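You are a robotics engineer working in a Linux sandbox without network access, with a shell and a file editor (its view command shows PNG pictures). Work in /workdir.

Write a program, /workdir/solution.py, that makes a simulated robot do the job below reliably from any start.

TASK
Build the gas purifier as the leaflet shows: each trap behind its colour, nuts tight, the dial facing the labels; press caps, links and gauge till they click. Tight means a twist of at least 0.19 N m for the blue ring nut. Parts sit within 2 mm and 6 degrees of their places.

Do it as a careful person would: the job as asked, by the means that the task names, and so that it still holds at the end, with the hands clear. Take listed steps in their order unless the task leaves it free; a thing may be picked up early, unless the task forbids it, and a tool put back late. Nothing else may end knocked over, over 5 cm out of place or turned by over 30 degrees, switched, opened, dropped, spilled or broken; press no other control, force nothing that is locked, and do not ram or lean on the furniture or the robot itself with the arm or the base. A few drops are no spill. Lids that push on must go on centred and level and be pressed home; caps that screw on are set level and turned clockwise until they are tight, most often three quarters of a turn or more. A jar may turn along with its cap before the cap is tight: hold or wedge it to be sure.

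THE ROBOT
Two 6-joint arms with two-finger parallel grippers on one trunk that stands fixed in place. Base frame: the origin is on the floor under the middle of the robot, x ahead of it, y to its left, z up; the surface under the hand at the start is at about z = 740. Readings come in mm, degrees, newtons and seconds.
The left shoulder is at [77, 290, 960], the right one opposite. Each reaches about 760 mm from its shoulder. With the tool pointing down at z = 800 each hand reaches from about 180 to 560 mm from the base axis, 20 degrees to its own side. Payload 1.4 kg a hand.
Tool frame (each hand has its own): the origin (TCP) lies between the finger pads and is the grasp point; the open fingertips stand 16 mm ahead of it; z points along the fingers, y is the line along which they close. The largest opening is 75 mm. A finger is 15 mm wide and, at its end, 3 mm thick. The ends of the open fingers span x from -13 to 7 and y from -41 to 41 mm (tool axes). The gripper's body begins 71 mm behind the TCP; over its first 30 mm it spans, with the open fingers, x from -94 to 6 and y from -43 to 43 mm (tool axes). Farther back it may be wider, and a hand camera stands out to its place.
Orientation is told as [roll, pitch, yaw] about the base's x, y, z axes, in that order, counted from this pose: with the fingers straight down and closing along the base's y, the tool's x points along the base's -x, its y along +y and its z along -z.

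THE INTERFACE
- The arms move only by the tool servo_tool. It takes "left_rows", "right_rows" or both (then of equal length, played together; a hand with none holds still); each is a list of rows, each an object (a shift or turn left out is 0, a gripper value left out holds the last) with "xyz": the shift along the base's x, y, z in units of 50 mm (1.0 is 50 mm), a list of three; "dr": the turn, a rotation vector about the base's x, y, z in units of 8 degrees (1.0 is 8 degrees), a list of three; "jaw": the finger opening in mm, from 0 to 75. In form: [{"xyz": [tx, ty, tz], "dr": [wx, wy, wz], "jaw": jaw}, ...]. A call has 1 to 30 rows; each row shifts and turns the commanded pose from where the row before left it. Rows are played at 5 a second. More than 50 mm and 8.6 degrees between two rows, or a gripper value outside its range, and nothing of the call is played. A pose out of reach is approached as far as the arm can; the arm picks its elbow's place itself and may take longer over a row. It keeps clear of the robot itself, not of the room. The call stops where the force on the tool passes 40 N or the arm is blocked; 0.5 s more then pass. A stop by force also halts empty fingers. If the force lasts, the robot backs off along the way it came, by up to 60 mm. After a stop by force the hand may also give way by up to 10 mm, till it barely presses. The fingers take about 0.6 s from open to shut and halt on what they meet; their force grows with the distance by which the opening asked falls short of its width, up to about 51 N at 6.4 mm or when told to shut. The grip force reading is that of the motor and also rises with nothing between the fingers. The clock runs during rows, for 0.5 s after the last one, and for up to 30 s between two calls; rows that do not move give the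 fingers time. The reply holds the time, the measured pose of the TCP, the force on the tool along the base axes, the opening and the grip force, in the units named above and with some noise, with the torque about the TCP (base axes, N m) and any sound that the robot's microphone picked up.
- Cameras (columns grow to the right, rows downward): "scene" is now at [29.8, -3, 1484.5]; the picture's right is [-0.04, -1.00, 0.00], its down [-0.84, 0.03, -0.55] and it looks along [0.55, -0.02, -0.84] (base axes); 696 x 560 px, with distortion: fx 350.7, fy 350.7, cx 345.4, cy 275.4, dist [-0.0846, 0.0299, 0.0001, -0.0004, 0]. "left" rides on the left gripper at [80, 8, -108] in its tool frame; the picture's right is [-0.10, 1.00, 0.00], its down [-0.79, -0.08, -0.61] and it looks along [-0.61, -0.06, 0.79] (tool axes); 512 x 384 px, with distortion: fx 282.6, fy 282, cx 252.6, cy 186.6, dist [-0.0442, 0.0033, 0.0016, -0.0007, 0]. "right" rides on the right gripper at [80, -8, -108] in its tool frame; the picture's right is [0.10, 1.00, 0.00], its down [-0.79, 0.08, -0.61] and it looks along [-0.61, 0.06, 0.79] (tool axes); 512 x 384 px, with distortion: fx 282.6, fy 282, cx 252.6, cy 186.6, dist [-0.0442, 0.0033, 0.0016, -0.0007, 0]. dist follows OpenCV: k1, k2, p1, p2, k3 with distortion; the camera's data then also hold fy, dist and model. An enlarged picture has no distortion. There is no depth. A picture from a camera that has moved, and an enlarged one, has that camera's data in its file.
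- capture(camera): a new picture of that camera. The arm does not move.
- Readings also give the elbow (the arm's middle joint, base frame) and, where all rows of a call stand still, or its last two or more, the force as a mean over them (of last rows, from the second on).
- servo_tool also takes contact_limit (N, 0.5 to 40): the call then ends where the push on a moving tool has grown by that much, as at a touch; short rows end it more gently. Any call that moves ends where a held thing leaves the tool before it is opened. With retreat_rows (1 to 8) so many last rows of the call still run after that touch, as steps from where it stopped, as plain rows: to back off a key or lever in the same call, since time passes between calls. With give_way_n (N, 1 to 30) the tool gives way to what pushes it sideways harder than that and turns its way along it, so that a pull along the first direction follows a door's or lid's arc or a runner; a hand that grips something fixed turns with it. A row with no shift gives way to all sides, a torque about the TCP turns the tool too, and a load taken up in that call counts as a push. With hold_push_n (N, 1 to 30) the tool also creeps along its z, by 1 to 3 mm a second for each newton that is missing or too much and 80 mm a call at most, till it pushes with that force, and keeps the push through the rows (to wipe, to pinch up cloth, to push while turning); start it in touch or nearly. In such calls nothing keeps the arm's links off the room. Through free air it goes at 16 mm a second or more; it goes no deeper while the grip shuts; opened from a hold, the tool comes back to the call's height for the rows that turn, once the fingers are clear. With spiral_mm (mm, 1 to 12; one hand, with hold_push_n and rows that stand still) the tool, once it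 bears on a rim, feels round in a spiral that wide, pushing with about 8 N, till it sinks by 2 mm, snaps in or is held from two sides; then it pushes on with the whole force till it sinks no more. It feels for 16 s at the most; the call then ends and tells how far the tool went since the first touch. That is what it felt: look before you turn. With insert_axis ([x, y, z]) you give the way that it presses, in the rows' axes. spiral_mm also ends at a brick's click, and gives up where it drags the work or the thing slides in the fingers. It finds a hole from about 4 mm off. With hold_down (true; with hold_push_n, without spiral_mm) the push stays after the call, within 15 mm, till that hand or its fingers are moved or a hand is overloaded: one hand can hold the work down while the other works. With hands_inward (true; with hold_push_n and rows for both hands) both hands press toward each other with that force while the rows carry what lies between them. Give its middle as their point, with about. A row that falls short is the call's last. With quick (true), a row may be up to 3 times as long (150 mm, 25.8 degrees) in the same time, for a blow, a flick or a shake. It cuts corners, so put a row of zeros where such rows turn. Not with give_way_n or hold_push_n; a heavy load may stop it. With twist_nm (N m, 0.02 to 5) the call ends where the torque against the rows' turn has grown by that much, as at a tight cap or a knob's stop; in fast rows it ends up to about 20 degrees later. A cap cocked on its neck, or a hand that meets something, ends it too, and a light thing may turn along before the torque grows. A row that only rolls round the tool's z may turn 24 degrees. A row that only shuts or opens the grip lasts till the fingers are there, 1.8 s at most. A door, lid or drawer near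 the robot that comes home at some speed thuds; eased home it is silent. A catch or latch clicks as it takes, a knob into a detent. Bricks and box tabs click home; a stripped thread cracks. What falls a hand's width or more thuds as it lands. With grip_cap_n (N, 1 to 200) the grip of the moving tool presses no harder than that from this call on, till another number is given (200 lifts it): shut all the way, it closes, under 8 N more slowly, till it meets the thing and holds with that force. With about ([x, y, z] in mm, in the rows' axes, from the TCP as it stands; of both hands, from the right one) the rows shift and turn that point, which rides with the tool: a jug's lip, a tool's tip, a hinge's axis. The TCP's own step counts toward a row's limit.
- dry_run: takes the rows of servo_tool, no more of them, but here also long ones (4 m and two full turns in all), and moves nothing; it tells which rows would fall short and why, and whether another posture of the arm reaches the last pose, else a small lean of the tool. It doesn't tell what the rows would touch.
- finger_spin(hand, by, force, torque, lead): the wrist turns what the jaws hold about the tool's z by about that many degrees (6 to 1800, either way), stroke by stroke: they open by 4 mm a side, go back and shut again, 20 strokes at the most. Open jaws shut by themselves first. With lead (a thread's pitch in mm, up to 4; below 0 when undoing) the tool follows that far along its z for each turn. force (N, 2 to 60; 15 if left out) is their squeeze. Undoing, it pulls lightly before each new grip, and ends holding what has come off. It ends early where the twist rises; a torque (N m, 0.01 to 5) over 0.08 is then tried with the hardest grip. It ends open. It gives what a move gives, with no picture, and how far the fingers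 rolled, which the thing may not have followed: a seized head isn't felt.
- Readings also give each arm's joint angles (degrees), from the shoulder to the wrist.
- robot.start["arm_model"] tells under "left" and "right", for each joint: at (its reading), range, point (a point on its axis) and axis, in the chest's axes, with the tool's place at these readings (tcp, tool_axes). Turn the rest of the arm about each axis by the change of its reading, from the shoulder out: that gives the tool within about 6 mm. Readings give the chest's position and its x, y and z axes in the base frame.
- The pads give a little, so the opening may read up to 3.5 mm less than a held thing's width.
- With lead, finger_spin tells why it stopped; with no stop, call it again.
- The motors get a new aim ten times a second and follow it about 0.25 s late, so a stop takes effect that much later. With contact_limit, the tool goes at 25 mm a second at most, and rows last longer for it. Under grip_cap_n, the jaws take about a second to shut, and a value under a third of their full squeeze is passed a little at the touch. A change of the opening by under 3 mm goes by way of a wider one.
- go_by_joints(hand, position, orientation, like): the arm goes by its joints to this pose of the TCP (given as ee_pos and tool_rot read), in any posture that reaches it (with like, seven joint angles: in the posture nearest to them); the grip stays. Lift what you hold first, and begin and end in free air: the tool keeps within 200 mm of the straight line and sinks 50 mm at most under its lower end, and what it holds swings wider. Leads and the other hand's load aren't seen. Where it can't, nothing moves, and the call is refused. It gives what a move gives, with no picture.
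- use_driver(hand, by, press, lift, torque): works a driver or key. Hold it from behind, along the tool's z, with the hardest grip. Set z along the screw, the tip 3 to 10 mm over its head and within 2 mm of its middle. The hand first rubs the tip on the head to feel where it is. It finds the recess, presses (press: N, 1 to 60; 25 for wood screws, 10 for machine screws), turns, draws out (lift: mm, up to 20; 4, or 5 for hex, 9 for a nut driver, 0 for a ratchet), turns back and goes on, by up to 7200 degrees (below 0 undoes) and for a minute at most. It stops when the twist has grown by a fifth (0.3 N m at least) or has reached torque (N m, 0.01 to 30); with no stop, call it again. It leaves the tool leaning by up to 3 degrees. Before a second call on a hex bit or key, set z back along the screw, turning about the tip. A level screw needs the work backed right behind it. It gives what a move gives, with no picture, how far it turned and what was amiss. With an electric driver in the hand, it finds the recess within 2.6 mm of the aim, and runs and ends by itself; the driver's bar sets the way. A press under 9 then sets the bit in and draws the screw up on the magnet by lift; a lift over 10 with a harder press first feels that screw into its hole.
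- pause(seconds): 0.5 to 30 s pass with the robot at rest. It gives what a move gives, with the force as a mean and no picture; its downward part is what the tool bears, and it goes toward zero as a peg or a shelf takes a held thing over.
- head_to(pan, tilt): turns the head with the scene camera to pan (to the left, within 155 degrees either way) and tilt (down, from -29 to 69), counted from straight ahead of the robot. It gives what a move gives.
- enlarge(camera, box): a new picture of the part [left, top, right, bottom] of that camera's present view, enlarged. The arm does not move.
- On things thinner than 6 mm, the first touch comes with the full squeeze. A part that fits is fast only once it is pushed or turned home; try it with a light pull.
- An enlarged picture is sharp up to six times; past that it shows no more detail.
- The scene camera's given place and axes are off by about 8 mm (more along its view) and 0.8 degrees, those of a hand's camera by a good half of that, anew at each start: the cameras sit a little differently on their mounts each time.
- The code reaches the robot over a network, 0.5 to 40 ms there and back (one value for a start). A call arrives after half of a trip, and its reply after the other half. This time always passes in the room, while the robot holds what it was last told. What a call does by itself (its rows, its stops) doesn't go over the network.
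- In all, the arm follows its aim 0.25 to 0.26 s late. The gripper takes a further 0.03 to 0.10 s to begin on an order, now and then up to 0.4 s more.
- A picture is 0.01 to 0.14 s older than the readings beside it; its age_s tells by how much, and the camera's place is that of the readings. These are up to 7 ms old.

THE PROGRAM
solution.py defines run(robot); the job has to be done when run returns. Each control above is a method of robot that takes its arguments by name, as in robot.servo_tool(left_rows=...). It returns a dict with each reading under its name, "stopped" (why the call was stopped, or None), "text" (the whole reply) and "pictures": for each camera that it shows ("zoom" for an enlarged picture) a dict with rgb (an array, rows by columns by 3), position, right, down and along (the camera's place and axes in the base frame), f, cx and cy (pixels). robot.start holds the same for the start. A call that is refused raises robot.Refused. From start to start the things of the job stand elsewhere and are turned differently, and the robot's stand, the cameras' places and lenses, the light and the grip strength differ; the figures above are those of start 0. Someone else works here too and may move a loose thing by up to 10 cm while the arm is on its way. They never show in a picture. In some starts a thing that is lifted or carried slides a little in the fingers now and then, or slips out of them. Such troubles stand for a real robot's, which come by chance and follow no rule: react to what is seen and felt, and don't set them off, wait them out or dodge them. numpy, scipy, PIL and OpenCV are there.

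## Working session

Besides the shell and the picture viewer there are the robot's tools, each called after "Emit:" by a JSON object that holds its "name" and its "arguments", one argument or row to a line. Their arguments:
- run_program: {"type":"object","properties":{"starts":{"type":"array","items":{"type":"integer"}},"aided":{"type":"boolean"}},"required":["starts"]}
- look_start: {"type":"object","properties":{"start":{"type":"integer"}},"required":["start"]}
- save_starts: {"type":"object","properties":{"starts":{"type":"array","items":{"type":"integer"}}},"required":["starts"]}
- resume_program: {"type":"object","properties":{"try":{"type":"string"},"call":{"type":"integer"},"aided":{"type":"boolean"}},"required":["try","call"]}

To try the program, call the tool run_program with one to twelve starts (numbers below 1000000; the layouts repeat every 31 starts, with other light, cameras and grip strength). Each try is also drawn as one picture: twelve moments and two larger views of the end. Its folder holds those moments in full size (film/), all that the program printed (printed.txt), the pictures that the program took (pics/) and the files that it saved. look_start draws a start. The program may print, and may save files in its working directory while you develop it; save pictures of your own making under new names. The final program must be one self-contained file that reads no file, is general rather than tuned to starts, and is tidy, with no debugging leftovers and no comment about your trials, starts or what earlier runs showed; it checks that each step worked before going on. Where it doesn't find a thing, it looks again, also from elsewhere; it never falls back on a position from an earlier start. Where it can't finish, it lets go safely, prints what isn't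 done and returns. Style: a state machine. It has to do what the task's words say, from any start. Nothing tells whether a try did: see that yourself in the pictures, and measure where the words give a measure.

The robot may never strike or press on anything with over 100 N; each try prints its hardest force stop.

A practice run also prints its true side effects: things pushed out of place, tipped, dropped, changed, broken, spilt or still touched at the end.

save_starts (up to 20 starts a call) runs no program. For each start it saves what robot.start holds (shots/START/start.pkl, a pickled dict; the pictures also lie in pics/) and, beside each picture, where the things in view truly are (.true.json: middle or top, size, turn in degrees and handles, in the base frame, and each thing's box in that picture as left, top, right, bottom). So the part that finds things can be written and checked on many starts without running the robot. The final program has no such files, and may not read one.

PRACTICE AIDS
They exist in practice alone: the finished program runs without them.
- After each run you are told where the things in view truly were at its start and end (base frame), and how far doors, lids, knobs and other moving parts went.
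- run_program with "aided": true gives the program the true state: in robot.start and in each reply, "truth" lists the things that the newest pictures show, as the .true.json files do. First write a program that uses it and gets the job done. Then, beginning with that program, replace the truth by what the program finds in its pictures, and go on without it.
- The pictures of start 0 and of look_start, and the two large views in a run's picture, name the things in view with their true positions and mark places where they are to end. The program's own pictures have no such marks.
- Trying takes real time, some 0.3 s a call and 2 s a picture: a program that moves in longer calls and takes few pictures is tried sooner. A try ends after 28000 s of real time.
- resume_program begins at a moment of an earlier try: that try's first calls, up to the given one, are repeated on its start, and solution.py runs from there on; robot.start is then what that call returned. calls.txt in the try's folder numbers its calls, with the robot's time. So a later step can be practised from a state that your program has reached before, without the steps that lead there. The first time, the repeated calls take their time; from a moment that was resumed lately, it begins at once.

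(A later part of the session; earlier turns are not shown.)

```bash
cd /workdir && cat src/10_geometry.py src/20_shape.py src/30_view.py
```

```text
from functools import cached_property

import cv2
import numpy as np
from scipy.spatial import ConvexHull
from scipy.spatial.transform import Rotation

# ---------------------------------------------------------------- geometry

EX, EY, EZ = np.eye(3)
DEG = np.pi / 180
norm = np.linalg.norm


def unit(v):
    v = np.asarray(v, float)
    return v / np.maximum(norm(v, axis=-1, keepdims=True), 1e-12)


def turn(vector):
    """Rotation matrix of a rotation vector."""
    return cv2.Rodrigues(np.asarray(vector, float))[0]


def turn_of(R):
    """Rotation vector of a rotation matrix."""
    return Rotation.from_matrix(R).as_rotvec()


def swing(a, b):
    """The smallest rotation that takes direction a to direction b."""
    a, b = unit(a), unit(b)
    axis = np.cross(a, b)
    if norm(axis) < 1e-9 and a @ b < 0:
        return turn(np.pi * unit(np.cross(a, EX if abs(a[0]) < 0.9 else EY)))
    return turn(unit(axis) * np.arctan2(norm(axis), a @ b))


def angle_between(a, b):
    return np.arccos(np.clip(unit(a) @ unit(b), -1, 1))


def wrap(angle):
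    return (angle + np.pi) % (2 * np.pi) - np.pi


def pose(R=np.eye(3), p=(0, 0, 0)):
    T = np.eye(4)
    T[:3, :3], T[:3, 3] = R, p
    return T


def shift(x, y=None, z=None):
    return pose(p=x if y is None else (x, y, z))


def spin(axis, angle):
    return pose(turn(np.asarray(axis) * angle))


def about(point, R):
    """The motion that turns by R about a point."""
    return pose(R, point - R @ point)


def screw(step, pivot):
    """The motion that turns by step[3:] about the pivot and shifts it by step[:3]."""
    return shift(step[:3]) @ about(pivot, turn(step[3:]))


def screw_of(motion, pivot):
    return np.r_[carry(motion, pivot) - pivot, turn_of(motion[:3, :3])]


def inverse(T):
    return pose(T[:3, :3].T, -T[:3, :3].T @ T[:3, 3])


def carry(T, points):
    return np.asarray(points, float) @ T[:3, :3].T + T[:3, 3]


def carry_all(poses, points):
    """The points under each of a stack of poses."""
    return points @ np.swapaxes(poses[..., :3, :3], -1, -2) + poses[..., None, :3, 3]


def heading(v):
    return np.arctan2(v[1], v[0])


# ---------------------------------------------------------------- shapes

class Shape:
    """The visible edges and the solids of a rigid thing, in its own frame."""

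    def __init__(self, clear=False):
        self.clear = clear
        self.points, self.tangents = np.zeros((0, 3)), np.zeros((0, 3))
        self.spine = np.zeros((0, 7))
        self.tubes = np.zeros((0, 9))
        self.hulls, self.paints = [], []

    def edge(self, points, tangents):
        self.points = np.vstack([self.points, points])
        self.tangents = np.vstack([self.tangents, np.broadcast_to(tangents, np.shape(points))])

    def ring(self, radius, z, at=np.eye(4)):
        count = int(14.01 + 2 * radius)
        a = np.arange(count) * 2 * np.pi / count
        radial = np.c_[np.cos(a), np.sin(a), 0 * a]
        self.edge(carry(at, radius * radial + z * EZ), np.cross(EZ, radial) @ at[:3, :3].T)

    def line(self, a, b, step=3.0):
        a, b = np.asarray(a, float), np.asarray(b, float)
        count = max(2, int(norm(b - a) / step + 0.47))
        self.edge(a + np.outer((np.arange(count) + 0.5) / count, b - a), unit(b - a))

    def loop(self, corners, step=3.0):
        for a, b in zip(corners, np.roll(corners, -1, axis=0)):
            self.line(a, b, step)

    def flank(self, a, b, radius, step=2.5):
        """The two outlines of a cylinder, which depend on where it is seen from."""
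        a, b = np.asarray(a, float), np.asarray(b, float)
        count = max(1, int(norm(b - a) / step + 0.47))
        rows = [[*(a + (i + 0.5) / count * (b - a)), *unit(b - a), radius] for i in range(count)]
        self.spine = np.vstack([self.spine, rows])

    def tube(self, a, b, radius, bore=0.0):
        a, b = np.asarray(a, float), np.asarray(b, float)
        self.tubes = np.vstack([self.tubes, [*a, *unit(b - a), norm(b - a), radius, bore]])

    def hull(self, corners):
        self.hulls.append(np.unique(ConvexHull(corners).equations.round(5), axis=0))

    def turned(self, rings, flanks, tubes, at=np.eye(4)):
        """A turned piece: rings (r, z), flanks (r, z0, z1) and solids (r, bore, z0, z1)."""
        for radius, z in rings:
            self.ring(radius, z, at)
        for radius, z0, z1 in flanks:
            self.flank(carry(at, z0 * EZ), carry(at, z1 * EZ), radius)
        for radius, bore, z0, z1 in tubes:
            self.tube(carry(at, z0 * EZ), carry(at, z1 * EZ), radius, bore)
        return self

    def paint(self, colour, rings, at=np.eye(4)):
        """Notes the colour of the surface along rings (r, z)."""
        a = np.arange(12) * np.pi / 6
        self.paints.append((colour, carry(at, np.vstack([np.c_[r * np.cos(a), r * np.sin(a), z + 0 * a] for r, z in rings]))))
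        return self

    def outline(self, eye):
        """Points and tangents of all edges as seen from eye, hidden ones included."""
        centre, axis, radius = self.spine[:, :3], self.spine[:, 3:6], self.spine[:, 6:]
        out = eye - centre
        out -= axis * np.sum(out * axis, 1, keepdims=True)
        near = np.minimum(radius / np.maximum(norm(out, axis=1, keepdims=True), 1e-6), 1)
        out = unit(out)
        middle, aside = centre + radius * near * out, radius * np.sqrt(1 - near ** 2) * np.cross(axis, out)
        return (np.vstack([self.points, middle + aside, middle - aside]),
                np.vstack([self.tangents, axis, axis]))

    def hides(self, points, eye, grown=-0.15):
        """Which points have one of the solids between them and eye."""
        hidden = np.zeros(len(points), bool)
        if self.clear:
            return hidden
        rays = eye - points
        if len(self.tubes):
            foot, axis = self.tubes[:, :3], self.tubes[:, 3:6]
            length, radius, bore = self.tubes[:, 6:].T
            z0, dz = points @ axis.T - np.sum(foot * axis, 1), rays @ axis.T + 1e-9
            a = np.sum(rays ** 2, 1)[:, None] - dz ** 2 + 1e-6
            b = np.sum(points * rays, 1)[:, None] - rays @ foot.T - z0 * dz
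            c = np.sum(points ** 2, 1)[:, None] - 2 * points @ foot.T + np.sum(foot ** 2, 1) - z0 ** 2
            ends = (-grown - z0) / dz, (length + grown - z0) / dz
            first, last = np.maximum(np.minimum(*ends), 0), np.minimum(np.maximum(*ends), 1)

            def run_inside(r):
                half = np.sqrt(np.maximum(b * b - a * (c - r * r), 0))
                return np.maximum(np.minimum((half - b) / a, last) - np.maximum((-half - b) / a, first), 0)

            hollow = np.where(bore > 0, np.maximum(bore - grown, 0), 0)
            hidden |= (run_inside(radius + grown) - run_inside(hollow) > 1e-5).any(1)
        for planes in self.hulls:
            rate = rays @ planes[:, :3].T + 1e-9
            cross = (grown - points @ planes[:, :3].T - planes[:, 3]) / rate
            hidden |= (np.where(rate < 0, cross, 0).max(1, initial=0)
                       < np.where(rate > 0, cross, 1).min(1, initial=1))
        return hidden


def rectangle(x, y, half_x, half_y, z):
    return np.array([[x + i * half_x, y + j * half_y, z] for i, j in ((-1, -1), (1, -1), (1, 1), (-1, 1))])


def block(low, high):
    return np.array([[x, y, z] for x in (low[0], high[0]) for y in (low[1], high[1]) for z in (low[2], high[2])],
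                    float)


# ---------------------------------------------------------------- pictures and edge fitting

class View:
    """An undistorted picture with the pose of its camera (x right, y down, z along the view)."""

    def __init__(self, picture):
        self.rgb = np.ascontiguousarray(picture["rgb"], np.uint8)
        axes = np.c_[picture["right"], picture["down"], picture["along"]]
        self.given = pose(Rotation.from_matrix(axes).as_matrix(), picture["position"])
        self.pose = self.given
        self.f, self.centre = picture["f"], np.array([picture["cx"], picture["cy"]])
        self.size = np.array(self.rgb.shape[1::-1])
        self.screens = []

    @property
    def eye(self):
        return self.pose[:3, 3]

    @cached_property
    def tensor(self):
        """Products of the colour gradients, from which the contrast across any direction follows."""
        image = cv2.GaussianBlur(self.rgb.astype(np.float32), (0, 0), 0.8)
        gx = cv2.Scharr(image, -1, 1, 0, scale=1 / 32)
        gy = cv2.Scharr(image, -1, 0, 1, scale=1 / 32)
        total = np.ones((1, 3), np.float32)
        return cv2.merge([cv2.transform(a * b, total) for a, b in ((gx, gx), (gx, gy), (gy, gy))])

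    @cached_property
    def grain(self):
        return float(np.sqrt(np.percentile(self.tensor[::4, ::4, 0] + self.tensor[::4, ::4, 2], 40)))

    @cached_property
    def field(self):
        """The direction of the edges, as the cosine and sine of twice its angle, at half the picture's size."""
        xx, xy, yy = cv2.split(self.tensor)
        scale = xx + yy + (1.5 + 2.5 * self.grain) ** 2
        field = cv2.resize(cv2.merge([(xx - yy) / scale, 2 * xy / scale]), None, fx=0.5, fy=0.5,
                           interpolation=cv2.INTER_AREA)
        return cv2.GaussianBlur(field, (0, 0), 0.9)

    def project(self, points):
        local = carry(inverse(self.pose), points)
        return self.centre + self.f * local[..., :2] / np.maximum(local[..., 2:], 1e-3)

    def shows(self, points, border=3):
        pixels = self.project(points)
        return ((pixels > border) & (pixels < self.size - 1 - border)).all(-1)

    def rays(self, pixels):
        flat = (np.asarray(pixels, float) - self.centre) / self.f
        return unit(np.concatenate([flat, np.ones_like(flat[..., :1])], -1) @ self.pose[:3, :3].T)

    def on_level(self, pixels, z):
        rays = self.rays(pixels)
        return self.eye + rays * (z - self.eye[2]) / rays[..., 2:]

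    def normals(self, points, tangents):
        pixels = self.project(points)
        along = unit(self.project(points + 0.05 * tangents) - pixels)
        return pixels, np.c_[-along[:, 1], along[:, 0]]

    def edges_near(self, pixels, normals, reach, keep=5):
        """Offsets and strengths (0 to 1) of the edges that cross each normal within reach pixels."""
        steps = np.arange(-reach - 1, reach + 2)
        spots = (pixels[:, None] + steps[None, :, None] * normals[:, None]).astype(np.float32)
        xx, xy, yy = np.moveaxis(cv2.remap(self.tensor, spots, None, cv2.INTER_LINEAR), 2, 0)
        nx, ny = normals[:, :1], normals[:, 1:]
        across = nx * nx * xx + 2 * nx * ny * xy + ny * ny * yy
        contrast = np.sqrt(np.maximum(across, 0))
        before, here, after = contrast[:, :-2], contrast[:, 1:-1], contrast[:, 2:]
        facing = np.clip(1 - 5 * (1 - across / (xx + yy + 1e-6)), 0, 1)[:, 1:-1]
        strength = ((here > before) & (here >= after)) * facing * here ** 2 / (here ** 2 + (1 + 2 * self.grain) ** 2)
        offset = steps[1:-1] + 0.5 * (after - before) / np.maximum(2 * here - before - after, 1e-6) * (strength > 0)
        best = np.argsort(-strength * (1 - 0.5 * np.abs(offset) / (reach + 1)), 1)[:, :keep]
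        return np.take_along_axis(offset, best, 1), np.take_along_axis(strength, best, 1)

    def best_shifts(self, pixels, normals, reach, count=1):
        """Picture shifts within reach pixels at which the given edges meet most edges of the picture."""
        cells = np.clip((pixels + 0.5) // 2, 0, np.array(self.field.shape[1::-1]) - 1).astype(int)
        (left, top), (width, height), pad = cells.min(0), np.ptp(cells, axis=0) + 1, int(reach / 2) + 1
        stencil = np.zeros((height, width, 2), np.float32)
        np.add.at(stencil, (cells[:, 1] - top, cells[:, 0] - left), doubled(normals))
        field = cv2.copyMakeBorder(self.field, pad, pad, pad, pad, cv2.BORDER_CONSTANT)
        score = cv2.matchTemplate(field[top:top + height + 2 * pad, left:left + width + 2 * pad], stencil, cv2.TM_CCORR)
        rows, cols = np.nonzero(score == cv2.dilate(score, np.ones((5, 5))))
        order = np.argsort(-score[rows, cols])[:count]
        return (np.c_[cols[order], rows[order]] - pad) * 2.0

    def votes(self, points, tangents, shifts):
        """How well edges agree with the picture under each of many small shifts in space."""
        pixels, normals = self.normals(points, tangents)
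        rates = self.project(points + np.eye(3)[:, None]) - pixels
        spots = ((pixels + np.tensordot(shifts, rates, 1) - 0.5) / 2).astype(np.float32)
        return cv2.remap(self.field, spots, None, cv2.INTER_LINEAR).reshape(len(shifts), -1) @ doubled(normals).ravel()


def doubled(normals):
    nx, ny = normals.T
    return np.c_[nx * nx - ny * ny, 2 * nx * ny].astype(np.float32) / len(normals)


def visible_edges(view, bodies, screens=()):
    """Edge points and tangents of (shape, pose) bodies that neither they nor the screens hide."""
    points, tangents = [np.zeros((0, 3))], [np.zeros((0, 3))]
    for shape, T in bodies:
        P, D = shape.outline(carry(inverse(T), view.eye))
        P = carry(T, P)
        seen = view.shows(P)
        points.append(P[seen])
        tangents.append(D[seen] @ T[:3, :3].T)
    points, tangents = np.vstack(points), np.vstack(tangents)
    for group, grown in ((bodies, -0.15), (screens, 0.3), (view.screens, 1.5)):
        for shape, T in group:
            back = inverse(T)
            seen = ~shape.hides(carry(back, points), carry(back, view.eye), grown)
            points, tangents = points[seen], tangents[seen]
    return points, tangents


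def belief(mm, degrees, axes=np.eye(3)):
    """Information matrix of a pose that is known to so many mm and degrees along the given axes."""
    spread = np.r_[np.broadcast_to(mm, 3), np.broadcast_to(degrees, 3) * DEG]
    frame = np.kron(np.eye(2), axes)
    return frame @ np.diag(spread ** -2.0) @ frame.T


class Fit:
    """A rigid motion that lays model edges on picture edges, with the share of edges that it meets."""

    def __init__(self, motion, score, count, information):
        self.motion, self.score, self.count, self.information = motion, score, count, information


def align(sightings, pivot, prior, start=np.eye(4), widths=(6, 3, 1.5, 0.8)):
    """Moves edges (view, points, tangents) rigidly onto the pictures' edges, from coarse to fine."""
    motion, information, met = start, prior, np.zeros(0)
    sightings = [s for s in sightings if len(s[1])]
    if not sightings:
        return Fit(motion, 0.0, 0, prior)
    for width in widths:
        found = []
        for view, points, tangents in sightings:
            pixels, normals = view.normals(carry(motion, points), tangents @ motion[:3, :3].T)
            found.append((pixels, normals, *view.edges_near(pixels, normals, int(2.5 * width + 1.5))))
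        for _ in range(4):
            centre = carry(motion, pivot)
            information = prior.copy()
            pull = -prior @ screw_of(motion, pivot)
            met = []
            for (view, points, _), (pixels, normals, offset, strength) in zip(sightings, found):
                moved = carry(motion, points)
                miss = offset - np.sum((view.project(moved) - pixels) * normals, 1)[:, None]
                likely = strength * np.exp(-0.5 * (miss / width) ** 2)
                total = likely.sum(1)
                error = np.sum(likely * miss, 1) / (total + 1e-9)
                weight = total / (total + 0.25) / (1.5 * width) ** 2
                J = pixel_rates(view, moved, normals, centre)
                information += (J * weight[:, None]).T @ J
                pull += J.T @ (weight * error)
                met.append((strength * np.exp(-0.5 * (miss / max(width, 1.2)) ** 2)).max(1))
            motion = screw(np.linalg.solve(information, pull), centre) @ motion
    met = np.concatenate(met)
    return Fit(motion, float(met.mean()), len(met), information)


def pixel_rates(view, points, directions, pivot):
    """How fast points move along picture directions under a small shift and turn about the pivot."""
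    local = carry(inverse(view.pose), points)
    flat = local[:, :2] / local[:, 2:]
    slope = (np.c_[directions, -np.sum(directions * flat, 1)] * view.f / local[:, 2:]) @ view.pose[:3, :3].T
    return np.c_[slope, np.cross(points - pivot, slope)]


def seek(sightings, pivot, prior, count=3):
    """Like align, but tries every likely place that the prior allows in the first picture."""
    sightings = [s for s in sightings if len(s[1]) > 5]
    if not sightings:
        return Fit(np.eye(4), 0.0, 0, prior)
    view, points, tangents = sightings[0]
    spread = np.linalg.inv(prior)
    middle = pixel_rates(view, np.tile(points.mean(0), (2, 1)), np.eye(2), pivot)
    wander = middle @ spread @ middle.T
    gain = spread @ middle.T @ np.linalg.inv(wander + np.eye(2))
    reach = min(2.8 * np.sqrt(np.linalg.eigvalsh(wander)[-1]), 110)
    root = np.linalg.cholesky(spread - gain @ middle @ spread + 1e-12 * np.eye(6))
    rates = pixel_rates(view, points, view.normals(points, tangents)[1], pivot)
    _, sizes, ways = np.linalg.svd(rates @ root / np.sqrt(len(points)), full_matrices=False)
    fits = []
    for k in (0,) if sizes[0] < 3 else (0, -1.3, 1.3) if sizes[0] < 8 else (0, -0.9, 0.9, -1.8, 1.8):
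        step = k * root @ ways[0]
        start = screw(step, pivot)
        shifts = np.zeros((1, 2)) if reach < 7 else view.best_shifts(
            *view.normals(carry(start, points), tangents @ start[:3, :3].T), reach, count)
        fits += [align(sightings, pivot, prior, screw(step + gain @ s, pivot), (4, 2, 1.2)) for s in shifts]

    def merit(fit):
        step = screw_of(fit.motion, pivot)
        return fit.score - 0.003 * step @ prior @ step

    return align(sightings, pivot, prior, max(fits, key=merit).motion, (1.2, 0.8))
```

```bash
cd /workdir && cat src/40_kinematics.py src/45_arm.py
```

```text
# ---------------------------------------------------------------- the arms' kinematics and the hand's form

TABLE = 740.0
UPPER_ARM, FOREARM, CRANK = 264.0, np.hypot(245, 60), np.arctan2(245, 60)
WRIST, HAND, HAND_OFFSET = 74.0, 166.3, 44.0
LOWEST = np.radians([-130, -85, -68, -88, -88, -118])
HIGHEST = np.radians([130, 115, 84, 88, 88, 118])
STIFFNESS = 1000.0 * np.array([80, 80, 80, 10, 10, 10])
FRICTION = np.radians([0.25, 0.75, 0.45, 0.35, 0.3, 0.3])
RUN_UP = np.radians([1.1, 1.8, 1.5, 1.6, 2.2, 1.6])
FINGERS_DOWN = np.diag([-1.0, 1, -1])
TIP, PALM, WIDEST = 16.3, -62.5, 75.0


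def chain(sign, q):
    """Axes of the six joints, points on them and the tool's pose, for one or many sets of angles."""
    a = np.moveaxis(np.asarray(q, float), -1, 0)[..., None]
    out, side = np.cos(a[0]) * EX + np.sin(a[0]) * EY, np.cos(a[0]) * EY - np.sin(a[0]) * EX

    def leaning(angle):
        return np.sin(angle) * out + np.cos(angle) * EZ

    root = np.array([60, 300 * sign, 960]) + 0 * out
    shoulder = root + 20 * out
    elbow = shoulder + UPPER_ARM * leaning(a[1])
    wrist = elbow + FOREARM * leaning(a[1] + a[2] + CRANK)
    up, ahead = leaning(a[1] + a[2] + a[3]), leaning(a[1] + a[2] + a[3] + np.pi / 2)
    knuckle = wrist + WRIST * ahead
    z, across = np.cos(a[4]) * ahead + np.sin(a[4]) * side, np.cos(a[4]) * side - np.sin(a[4]) * ahead
    x, y = np.sin(a[5]) * across - np.cos(a[5]) * up, np.cos(a[5]) * across + np.sin(a[5]) * up
    T = np.zeros(out.shape[:-1] + (4, 4))
    T[..., :3, :], T[..., 3, 3] = np.stack([x, y, z, knuckle + HAND * z + HAND_OFFSET * x], -1), 1
    return (np.stack([EZ + 0 * out, side, side, side, up, z], -2),
            np.stack([root, shoulder, elbow, wrist, knuckle, knuckle], -2), T)


def fold(out, up):
    """Shoulder and elbow angles that bring the wrist so far out and up, or as near as they can."""
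    bend = np.arccos(np.clip((out ** 2 + up ** 2 - UPPER_ARM ** 2 - FOREARM ** 2) / (2 * UPPER_ARM * FOREARM), -1, 1))
    return np.arctan2(out, up) - np.arctan2(FOREARM * np.sin(bend), UPPER_ARM + FOREARM * np.cos(bend)), bend - CRANK


def solve(sign, T):
    """Joint angles for one or many tool poses; a pose out of reach gets angles beyond the limits."""
    x, y, z, tcp = np.moveaxis(T[..., :3, :], (-1, -2), (0, 1))
    knuckle = tcp - HAND * z - HAND_OFFSET * x
    dx, dy, dz = knuckle[0] - 60, knuckle[1] - 300 * sign, knuckle[2] - 960
    base = np.arctan2(dy, dx)
    x_side, y_side, z_side = (np.cos(base) * v[1] - np.sin(base) * v[0] for v in (x, y, z))
    pitch = np.arctan2(-z[2], np.cos(base) * z[0] + np.sin(base) * z[1])
    shoulder, elbow = fold(np.hypot(dx, dy) - 20 - WRIST * np.cos(pitch), dz + WRIST * np.sin(pitch))
    return np.stack([base, shoulder, elbow, pitch - shoulder - elbow, np.arcsin(np.clip(z_side, -1, 1)),
                     np.arctan2(x_side, y_side)], -1)


def leeway(q):
    """The angle by which the joints stay within their limits."""
    return np.minimum(q - LOWEST, HIGHEST - q).min(-1)


def raised(q, height, inward=0.0):
    """Joint angles with the wrist higher up and drawn in, and the hand turned as little as can be."""
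    out = UPPER_ARM * np.sin(q[1]) + FOREARM * np.sin(q[1] + q[2] + CRANK) - inward
    up = UPPER_ARM * np.cos(q[1]) + FOREARM * np.cos(q[1] + q[2] + CRANK) + height
    shoulder, elbow = fold(np.clip(out, 130, np.sqrt(max(512 ** 2 - up ** 2, 130 ** 2))), up)
    wrist = np.clip(q[1] + q[2] + q[3] - shoulder - elbow, LOWEST[3] + 2 * DEG, HIGHEST[3] - 2 * DEG)
    return np.array([q[0], shoulder, elbow, wrist, q[4], q[5]])


def leaning_hand(azimuth, pitch, roll=0.0):
    """The tool's axes when it points down, leaning by pitch toward the azimuth."""
    return spin(EZ, azimuth) @ spin(EY, -pitch) @ spin(EZ, roll) @ pose(FINGERS_DOWN)


FINGER_SECTIONS = np.array([(TIP, -5, 3), (12, -8, 3.7), (6, -13, 4.8), (-2, -19, 6.2), (-11, -24, 8), (-23, -32, 13),
                            (-35, -40, 18), (-48, -51, 24), (PALM, -60, 26)])
CAMERA_BOX = carry(shift(85, 0, -114) @ spin(EY, -37.7 * DEG), block((-21, -22, -12), (21, 22, 12)))


def finger_shape(side):
    """A finger whose pad lies in the tool's plane y = 0."""
    shape = Shape()
    mirror = np.array([1, side, 1])
    for a, b, step in (((7, 2.86, 15.5), (7, 7.67, -10.85), 1.5), ((7, 7.67, -10.85), (7, 22.9, -47), 1.5),
                       ((-5.7, 0.1, 15), (-18.1, 0.1, 0), 1.5), ((-18.1, 0.1, 0), (-34.6, 0.1, -27), 1.5),
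                       ((6, 0.3, TIP), (-1, 0.3, TIP), 0.7), ((7, 0.9, TIP), (7, 2.1, TIP), 0.2)):
        shape.line(mirror * a, mirror * b, step)
    if side > 0:
        shape.line((7, 6, -60.3), (7, 23, -60.3), 1.5)
    for sections in (FINGER_SECTIONS[[0, 3, 4]], FINGER_SECTIONS[[4, 7, 8]]):
        shape.hull(mirror * [(x, y, z) for z, back, thick in sections for x in (back, 7) for y in (0, thick)])
    return shape


def body_shape():
    shape = Shape()
    shape.hull(block((-94, -48, -100), (7, 48, -60)))
    shape.hull(CAMERA_BOX)
    shape.tube((-44, 0, -100), (-44, 0, -200), 36)
    shape.tube((85, 0, -130), (-20, 0, -125), 20)
    return shape


def hand_balls():
    """Balls that outline the hand with a margin: x, y, z, radius, and the side of the finger that carries each."""
    balls = [(x, side * y, z, 0, side) for side in (-1, 1) for z, back, thick in FINGER_SECTIONS
             for x in np.linspace(back, 7, 3 if z > -10 else 4) for y in (0, thick)]
    balls += [(x, y, PALM, 0, 0) for x in (7, -12, -30, -50, -70) for y in np.linspace(-45, 45, 7)]
    balls += [(-80, y, -70, 14, 0) for y in (-30, 0, 30)]
    balls += [(x, y, -88, 20, 0) for x in (-12, -44, -74) for y in (-26, 26)]
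    balls += [(-44, 0, z, 38, 0) for z in (-115, -145, -175)]
    balls += [(x, 0, -130, 20, 0) for x in (10, 40, 70)]
    balls += [(*(a + b) / 2, 2, 0) for i, a in enumerate(CAMERA_BOX) for b in CAMERA_BOX[i:] if norm(a - b) < 52]
    balls = np.unique(np.round(balls, 2), axis=0)
    balls[:, 3] += 0.03 * norm(balls[:, :3] - (0, 0, TIP), axis=1)
    return balls


FINGERS = {side: finger_shape(side) for side in (-1, 1)}
BODY = body_shape()
HAND_BALLS = hand_balls()

# ---------------------------------------------------------------- moving an arm

class Setback(Exception):
    """A step did not work; the state machine looks again and goes on from what it finds."""


class Link:
    """The line to the robot: keeps the newest readings and the sounds heard."""

    def __init__(self, robot):
        self.robot, self.readings, self.sounds = robot, dict(robot.start), []

    def call(self, name, **arguments):
        try:
            reply = getattr(self.robot, name)(**arguments)
        except self.robot.Refused as refusal:
            raise Setback(f"{name} was refused: {refusal}") from None
        self.readings.update(reply)
        self.sounds += [line for line in reply["text"].splitlines() if line.startswith("heard")]
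        return reply

    def zoom(self, camera, wide, points, most):
        """An enlarged picture that shows the points; wide tells where they lie in the camera's full view."""
        lens = self.robot.start["pictures"][camera]
        size = np.array(lens["rgb"].shape[1::-1])
        local = carry(inverse(wide), points)
        flat = np.clip(local[:, :2] / np.maximum(local[:, 2:], 1), -1.3, 1.3)
        r2 = np.sum(flat ** 2, 1, keepdims=True)
        pixels = (lens["cx"], lens["cy"]) + lens["f"] * flat * (1 + lens["dist"][0] * r2 + lens["dist"][1] * r2 ** 2)
        half = size / 2 * np.clip((np.ptp(pixels, axis=0) / size).max(), 1 / most, 1)
        middle = np.clip((pixels.min(0) + pixels.max(0)) / 2, half, size - half)
        box = np.round(np.r_[middle - half, middle + half]).astype(int).tolist()
        return View(self.call("enlarge", camera=camera, box=box)["pictures"]["zoom"])


class Arm:
    """An arm with a running estimate of where its hand and camera truly are, and of its joints' friction."""

    def __init__(self, link, side):
        self.link, self.side, self.sign = link, side, 1 if side == "left" else -1
        self.base, self.offsets = np.eye(4), np.zeros(6)
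        self.mount = inverse(self.read_pose) @ View(link.robot.start["pictures"][side]).given
        self.doubt = np.diag(np.r_[12, 12, 4, np.radians([0.2, 0.2, 1, 1.2, 1.2, 1.2, 3, 3, 3]),
                                   6, 6, 6, np.radians([0.5, 0.5, 0.5])] ** 2)
        self.fixed_at = self.q
        self.aim, self.jaw = None, WIDEST
        self.home = np.radians([62 * self.sign, -12, 0, 80, 0, 0])

    def reading(self, name):
        return np.array(self.link.readings[f"{self.side}_{name}"], float)

    @property
    def read_pose(self):
        R = Rotation.from_euler("xyz", self.reading("tool_rot"), degrees=True).as_matrix()
        return pose(R @ FINGERS_DOWN, self.reading("ee_pos"))

    @property
    def q(self):
        return solve(self.sign, self.read_pose)

    @property
    def gap(self):
        return float(self.reading("finger_gap"))

    @property
    def tool(self):
        return self.tool_at(self.q)

    @property
    def root(self):
        return carry(self.base, (60, 300 * self.sign, 960))

    def tool_at(self, q):
        return self.base @ chain(self.sign, q + self.offsets)[2]

    def joints_for(self, T):
        return solve(self.sign, inverse(self.base) @ T) - self.offsets

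    def jacobian(self, q, point):
        axes, points, _ = chain(self.sign, q + self.offsets)
        axes, points = axes @ self.base[:3, :3].T, carry(self.base, points)
        return np.c_[np.cross(axes, point - points), axes].T

    def balls(self, q, gap, held=np.zeros((0, 3))):
        """Balls (x, y, z, radius) round the hand, the points that it holds and the forearm, for many postures."""
        _, points, T = chain(self.sign, q + self.offsets)
        T = self.base @ T
        hand = np.vstack([HAND_BALLS, np.c_[held, np.zeros((len(held), 2))]])
        opened = hand[:, 4:] * (np.asarray(gap)[..., None] / 2 * T[..., :3, 1])[..., None, :]
        shares = np.array([[0, 0.5, 0.5], [0, 1, 0], [0.2, 0.8, 0], [0.4, 0.6, 0], [0.7, 0.3, 0]])
        centres = np.concatenate([carry_all(T, hand[:, :3]) + opened, shares @ carry(self.base, points[..., 2:5, :])], -2)
        radii = np.broadcast_to(np.r_[hand[:, 3], 42, 42, 45, 50, 50][:, None], centres.shape[:-1] + (1,))
        return np.concatenate([centres, radii], -1)

    def screens(self, whole=True):
        """The solids of the hand, and of the whole arm, as they may hide things from a camera."""
        T = self.tool
        bodies = [(FINGERS[side], T @ shift(0, side * self.gap / 2, 0)) for side in FINGERS]
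        limbs = Shape()
        if not whole:
            limbs.hulls = BODY.hulls[:1]
            return bodies + [(limbs, T)]
        points = chain(self.sign, self.q + self.offsets)[1]
        for a, b in zip(points[1:4], points[2:5]):
            limbs.tube(a - 30 * unit(b - a), b + 30 * unit(b - a), 45)
        return bodies + [(BODY, T), (limbs, self.base)]

    # ---- seeing

    def look(self, points=None, most=3.0):
        """A picture of the hand's camera: its full view, or enlarged round the given points."""
        camera = self.tool @ self.mount
        if points is None:
            points, most = carry(camera, [EZ]), 1
        view = self.link.zoom(self.side, camera, points, most)
        view.pose, view.screens = camera, self.screens(whole=False)
        return view

    def absorb(self, rates, view, points, tangents, least):
        """Fits edges of known place and corrects the estimate; rates tells how it moves the camera."""
        expected = rates @ self.doubt @ rates.T + np.linalg.inv(belief(0.1, 0.03))
        prior = np.linalg.inv(expected)
        fit = seek([(view, points, tangents)], view.eye, prior)
        if fit.score < least or fit.count < 60:
            return False
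        gain = self.doubt @ rates.T @ prior
        self.doubt = self.doubt - gain @ (expected - np.linalg.inv(fit.information)) @ gain.T
        return gain, inverse(fit.motion) @ view.pose

    def correct(self, step):
        self.base = screw(step[:6], self.root) @ self.base
        self.offsets = self.offsets + step[6:12]
        self.mount = screw(step[12:], self.mount[:3, 3]) @ self.mount

    def find_fingers(self):
        """Learns how the camera sits on the hand from where it sees the fingers."""
        view = self.look()
        view.pose = self.mount
        points = np.vstack([FINGERS[side].points + side * self.gap / 2 * EY for side in FINGERS])
        tangents = np.vstack([finger.tangents for finger in FINGERS.values()])
        seen = view.shows(points)
        found = self.absorb(np.eye(18)[12:], view, points[seen], tangents[seen], 0.4)
        if found:
            self.correct(found[0] @ screw_of(found[1] @ inverse(self.mount), view.eye))
        return bool(found)

    def fix(self, landmarks, others=(), least=0.33):
        """Learns where the hand truly is from a picture of landmarks; returns that picture or None."""
        q, view = self.q, self.look()
        drift = np.r_[0.7, 0.7, 0.7, np.radians([0, 0, 0, 0.2, 0.08, 0.08, 0.2, 0.2, 0.2]), np.zeros(6)]
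        self.doubt = self.doubt + np.diag(drift ** 2) * np.clip(norm(q - self.fixed_at) / (40 * DEG), 0.15, 1)
        self.fixed_at = q
        rates = np.c_[np.eye(6), self.jacobian(q, view.eye), np.kron(np.eye(2), self.tool[:3, :3])]
        rates[:3, 3:6] = np.cross(np.eye(3), view.eye - self.root).T
        found = self.absorb(rates, view, *visible_edges(view, landmarks, others), least)
        if not found:
            return None
        for _ in range(3):
            self.correct(found[0] @ screw_of(found[1] @ inverse(view.pose), view.eye))
            view.pose = self.tool @ self.mount
        view.screens = self.screens(whole=False)
        return view

    # ---- moving

    def take_aim(self):
        """Sets the commanded pose to where the hand is, so that it is known again."""
        self.aim = self.read_pose
        self.link.call("go_by_joints", hand=self.side, position=self.reading("ee_pos").tolist(),
                       orientation=self.reading("tool_rot").tolist())

    def play(self, commands, jaw=None, rest=0):
        """Sends joint commands as rows, then sets the opening and waits so many rows."""
        rows = []
        for T in chain(self.sign, np.clip(commands, LOWEST - 3 * DEG, HIGHEST))[2] if len(commands) else ():
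            step = screw_of(T @ inverse(self.aim), self.aim[:3, 3]) / np.repeat([50, 8 * DEG], 3)
            count = int(max(norm(step[:3]), norm(step[3:])) / 0.98) + 1
            rows += [{"xyz": (step[:3] / count).tolist(), "dr": (step[3:] / count).tolist()}] * count
            self.aim = T
        if jaw is not None:
            self.jaw = float(np.clip(jaw, 0, WIDEST))
            rows.append({"jaw": self.jaw})
        rows += [{}] * rest
        for first in range(0, len(rows), 30):
            reply = self.link.call("servo_tool", **{f"{self.side}_rows": rows[first:first + 30]})
            if reply["stopped"] or "out of reach" in reply["text"]:
                self.aim = None
                raise Setback(reply["stopped"] or reply["text"].splitlines()[-1])

    def follow(self, path, loads=None, jaw=None, rest=0):
        """Moves through joint angles, one set a row, leading each joint by its friction and its load."""
        if self.aim is None:
            self.take_aim()
        previous = self.q
        lag = solve(self.sign, self.aim) - previous
        lead = np.clip(lag, -FRICTION, FRICTION)
        strain, commands = lag - lead, []
        for i, q in enumerate(path):
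            lead = np.clip(lead + 3 * (q - previous), -FRICTION, FRICTION)
            share = min((i + 1) / min(len(path), 4), 1)
            commands.append(q + lead + (1 - share) * strain + share * (0 if loads is None else loads[i]))
            previous = q
        self.play(np.array(commands), jaw, rest)

    def line(self, T, speed, begin=None):
        """Joint angles along the straight way to a tool pose, at about so many mm a row."""
        begin = self.tool if begin is None else begin
        step = screw_of(T @ inverse(begin), begin[:3, 3])
        count = int(max(norm(step[:3]), 250 * norm(step[3:])) / speed) + 1
        shares = np.arange(1, count + 1) / count
        if speed > 8:
            shares = np.r_[shares[:-1], 1 - 0.3 / count, 1]
        return self.joints_for(np.array([screw(share * step, begin[:3, 3]) @ begin for share in shares]))

    def glide(self, T, speed=15.0, **how):
        """Moves the tool straight to a pose."""
        path = self.line(T, speed)
        if leeway(path).min() < min(leeway(self.q), 0) - 1.5 * DEG:
            raise Setback("the straight way is out of reach")
        self.follow(path, **how)

    def sweep(self, corners, pace=1.0):
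        """Moves through joint angles at travelling speed, easing in and out."""
        corners = np.vstack([self.q, corners])
        fine = np.vstack([np.linspace(a, b, 12, endpoint=False) for a, b in zip(corners, corners[1:])] + [corners[-1]])
        T = self.tool_at(fine)
        rows = np.maximum(norm(np.diff(T[:, :3, 3], axis=0), axis=1) / 46,
                          norm(np.diff(T[:, :3, :3], axis=0), axis=(1, 2)) / np.sqrt(2) / (7.2 * DEG)) / pace
        along = np.r_[0, np.cumsum(rows + 1e-9)]
        count = int(along[-1] + 3)
        speed = np.minimum(np.minimum(np.arange(count) + 0.7, np.arange(count)[::-1] + 0.5) / 2, 1)
        stations = np.cumsum(speed) / speed.sum() * along[-1]
        self.follow(np.array([np.interp(stations, along, joint) for joint in fine.T]).T)

    def run_up(self, T, deeper=0.0):
        """Backs off upward and comes down to a pose, always alike, so that what it misses by repeats."""
        q = self.joints_for(T)
        up = self.joints_for(shift(0, 0, 10) @ T) - q
        sense = np.r_[1, np.sign(up[1:4]), -1, 1]
        back = sense * np.maximum(1.7 * np.abs(up), RUN_UP)
        depths = np.linspace(-10, deeper, int(3.5 + deeper / 3.3) + 1)
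        down = self.joints_for(np.array([shift(0, 0, -depth) @ T for depth in depths]))
        way = np.vstack([q + [up + 2 * sense * FRICTION, back + sense * FRICTION, back + sense * FRICTION,
                              (back + up) / 2], down])
        self.play(way - sense * FRICTION, rest=1)

    def loads(self, path, force, point, twist=0.0):
        """Joint leads that make a point in the tool's frame push with a force and twist about the vertical."""
        wrench = np.r_[force, 0, 0, 1000 * twist]
        return [self.jacobian(q, carry(self.tool_at(q), point)).T @ wrench / STIFFNESS for q in path]

    def open(self, gap):
        self.play((), gap)

    def relax(self):
        """Takes all push and twist off the hand where it stands."""
        self.follow([self.q] * 3)
```

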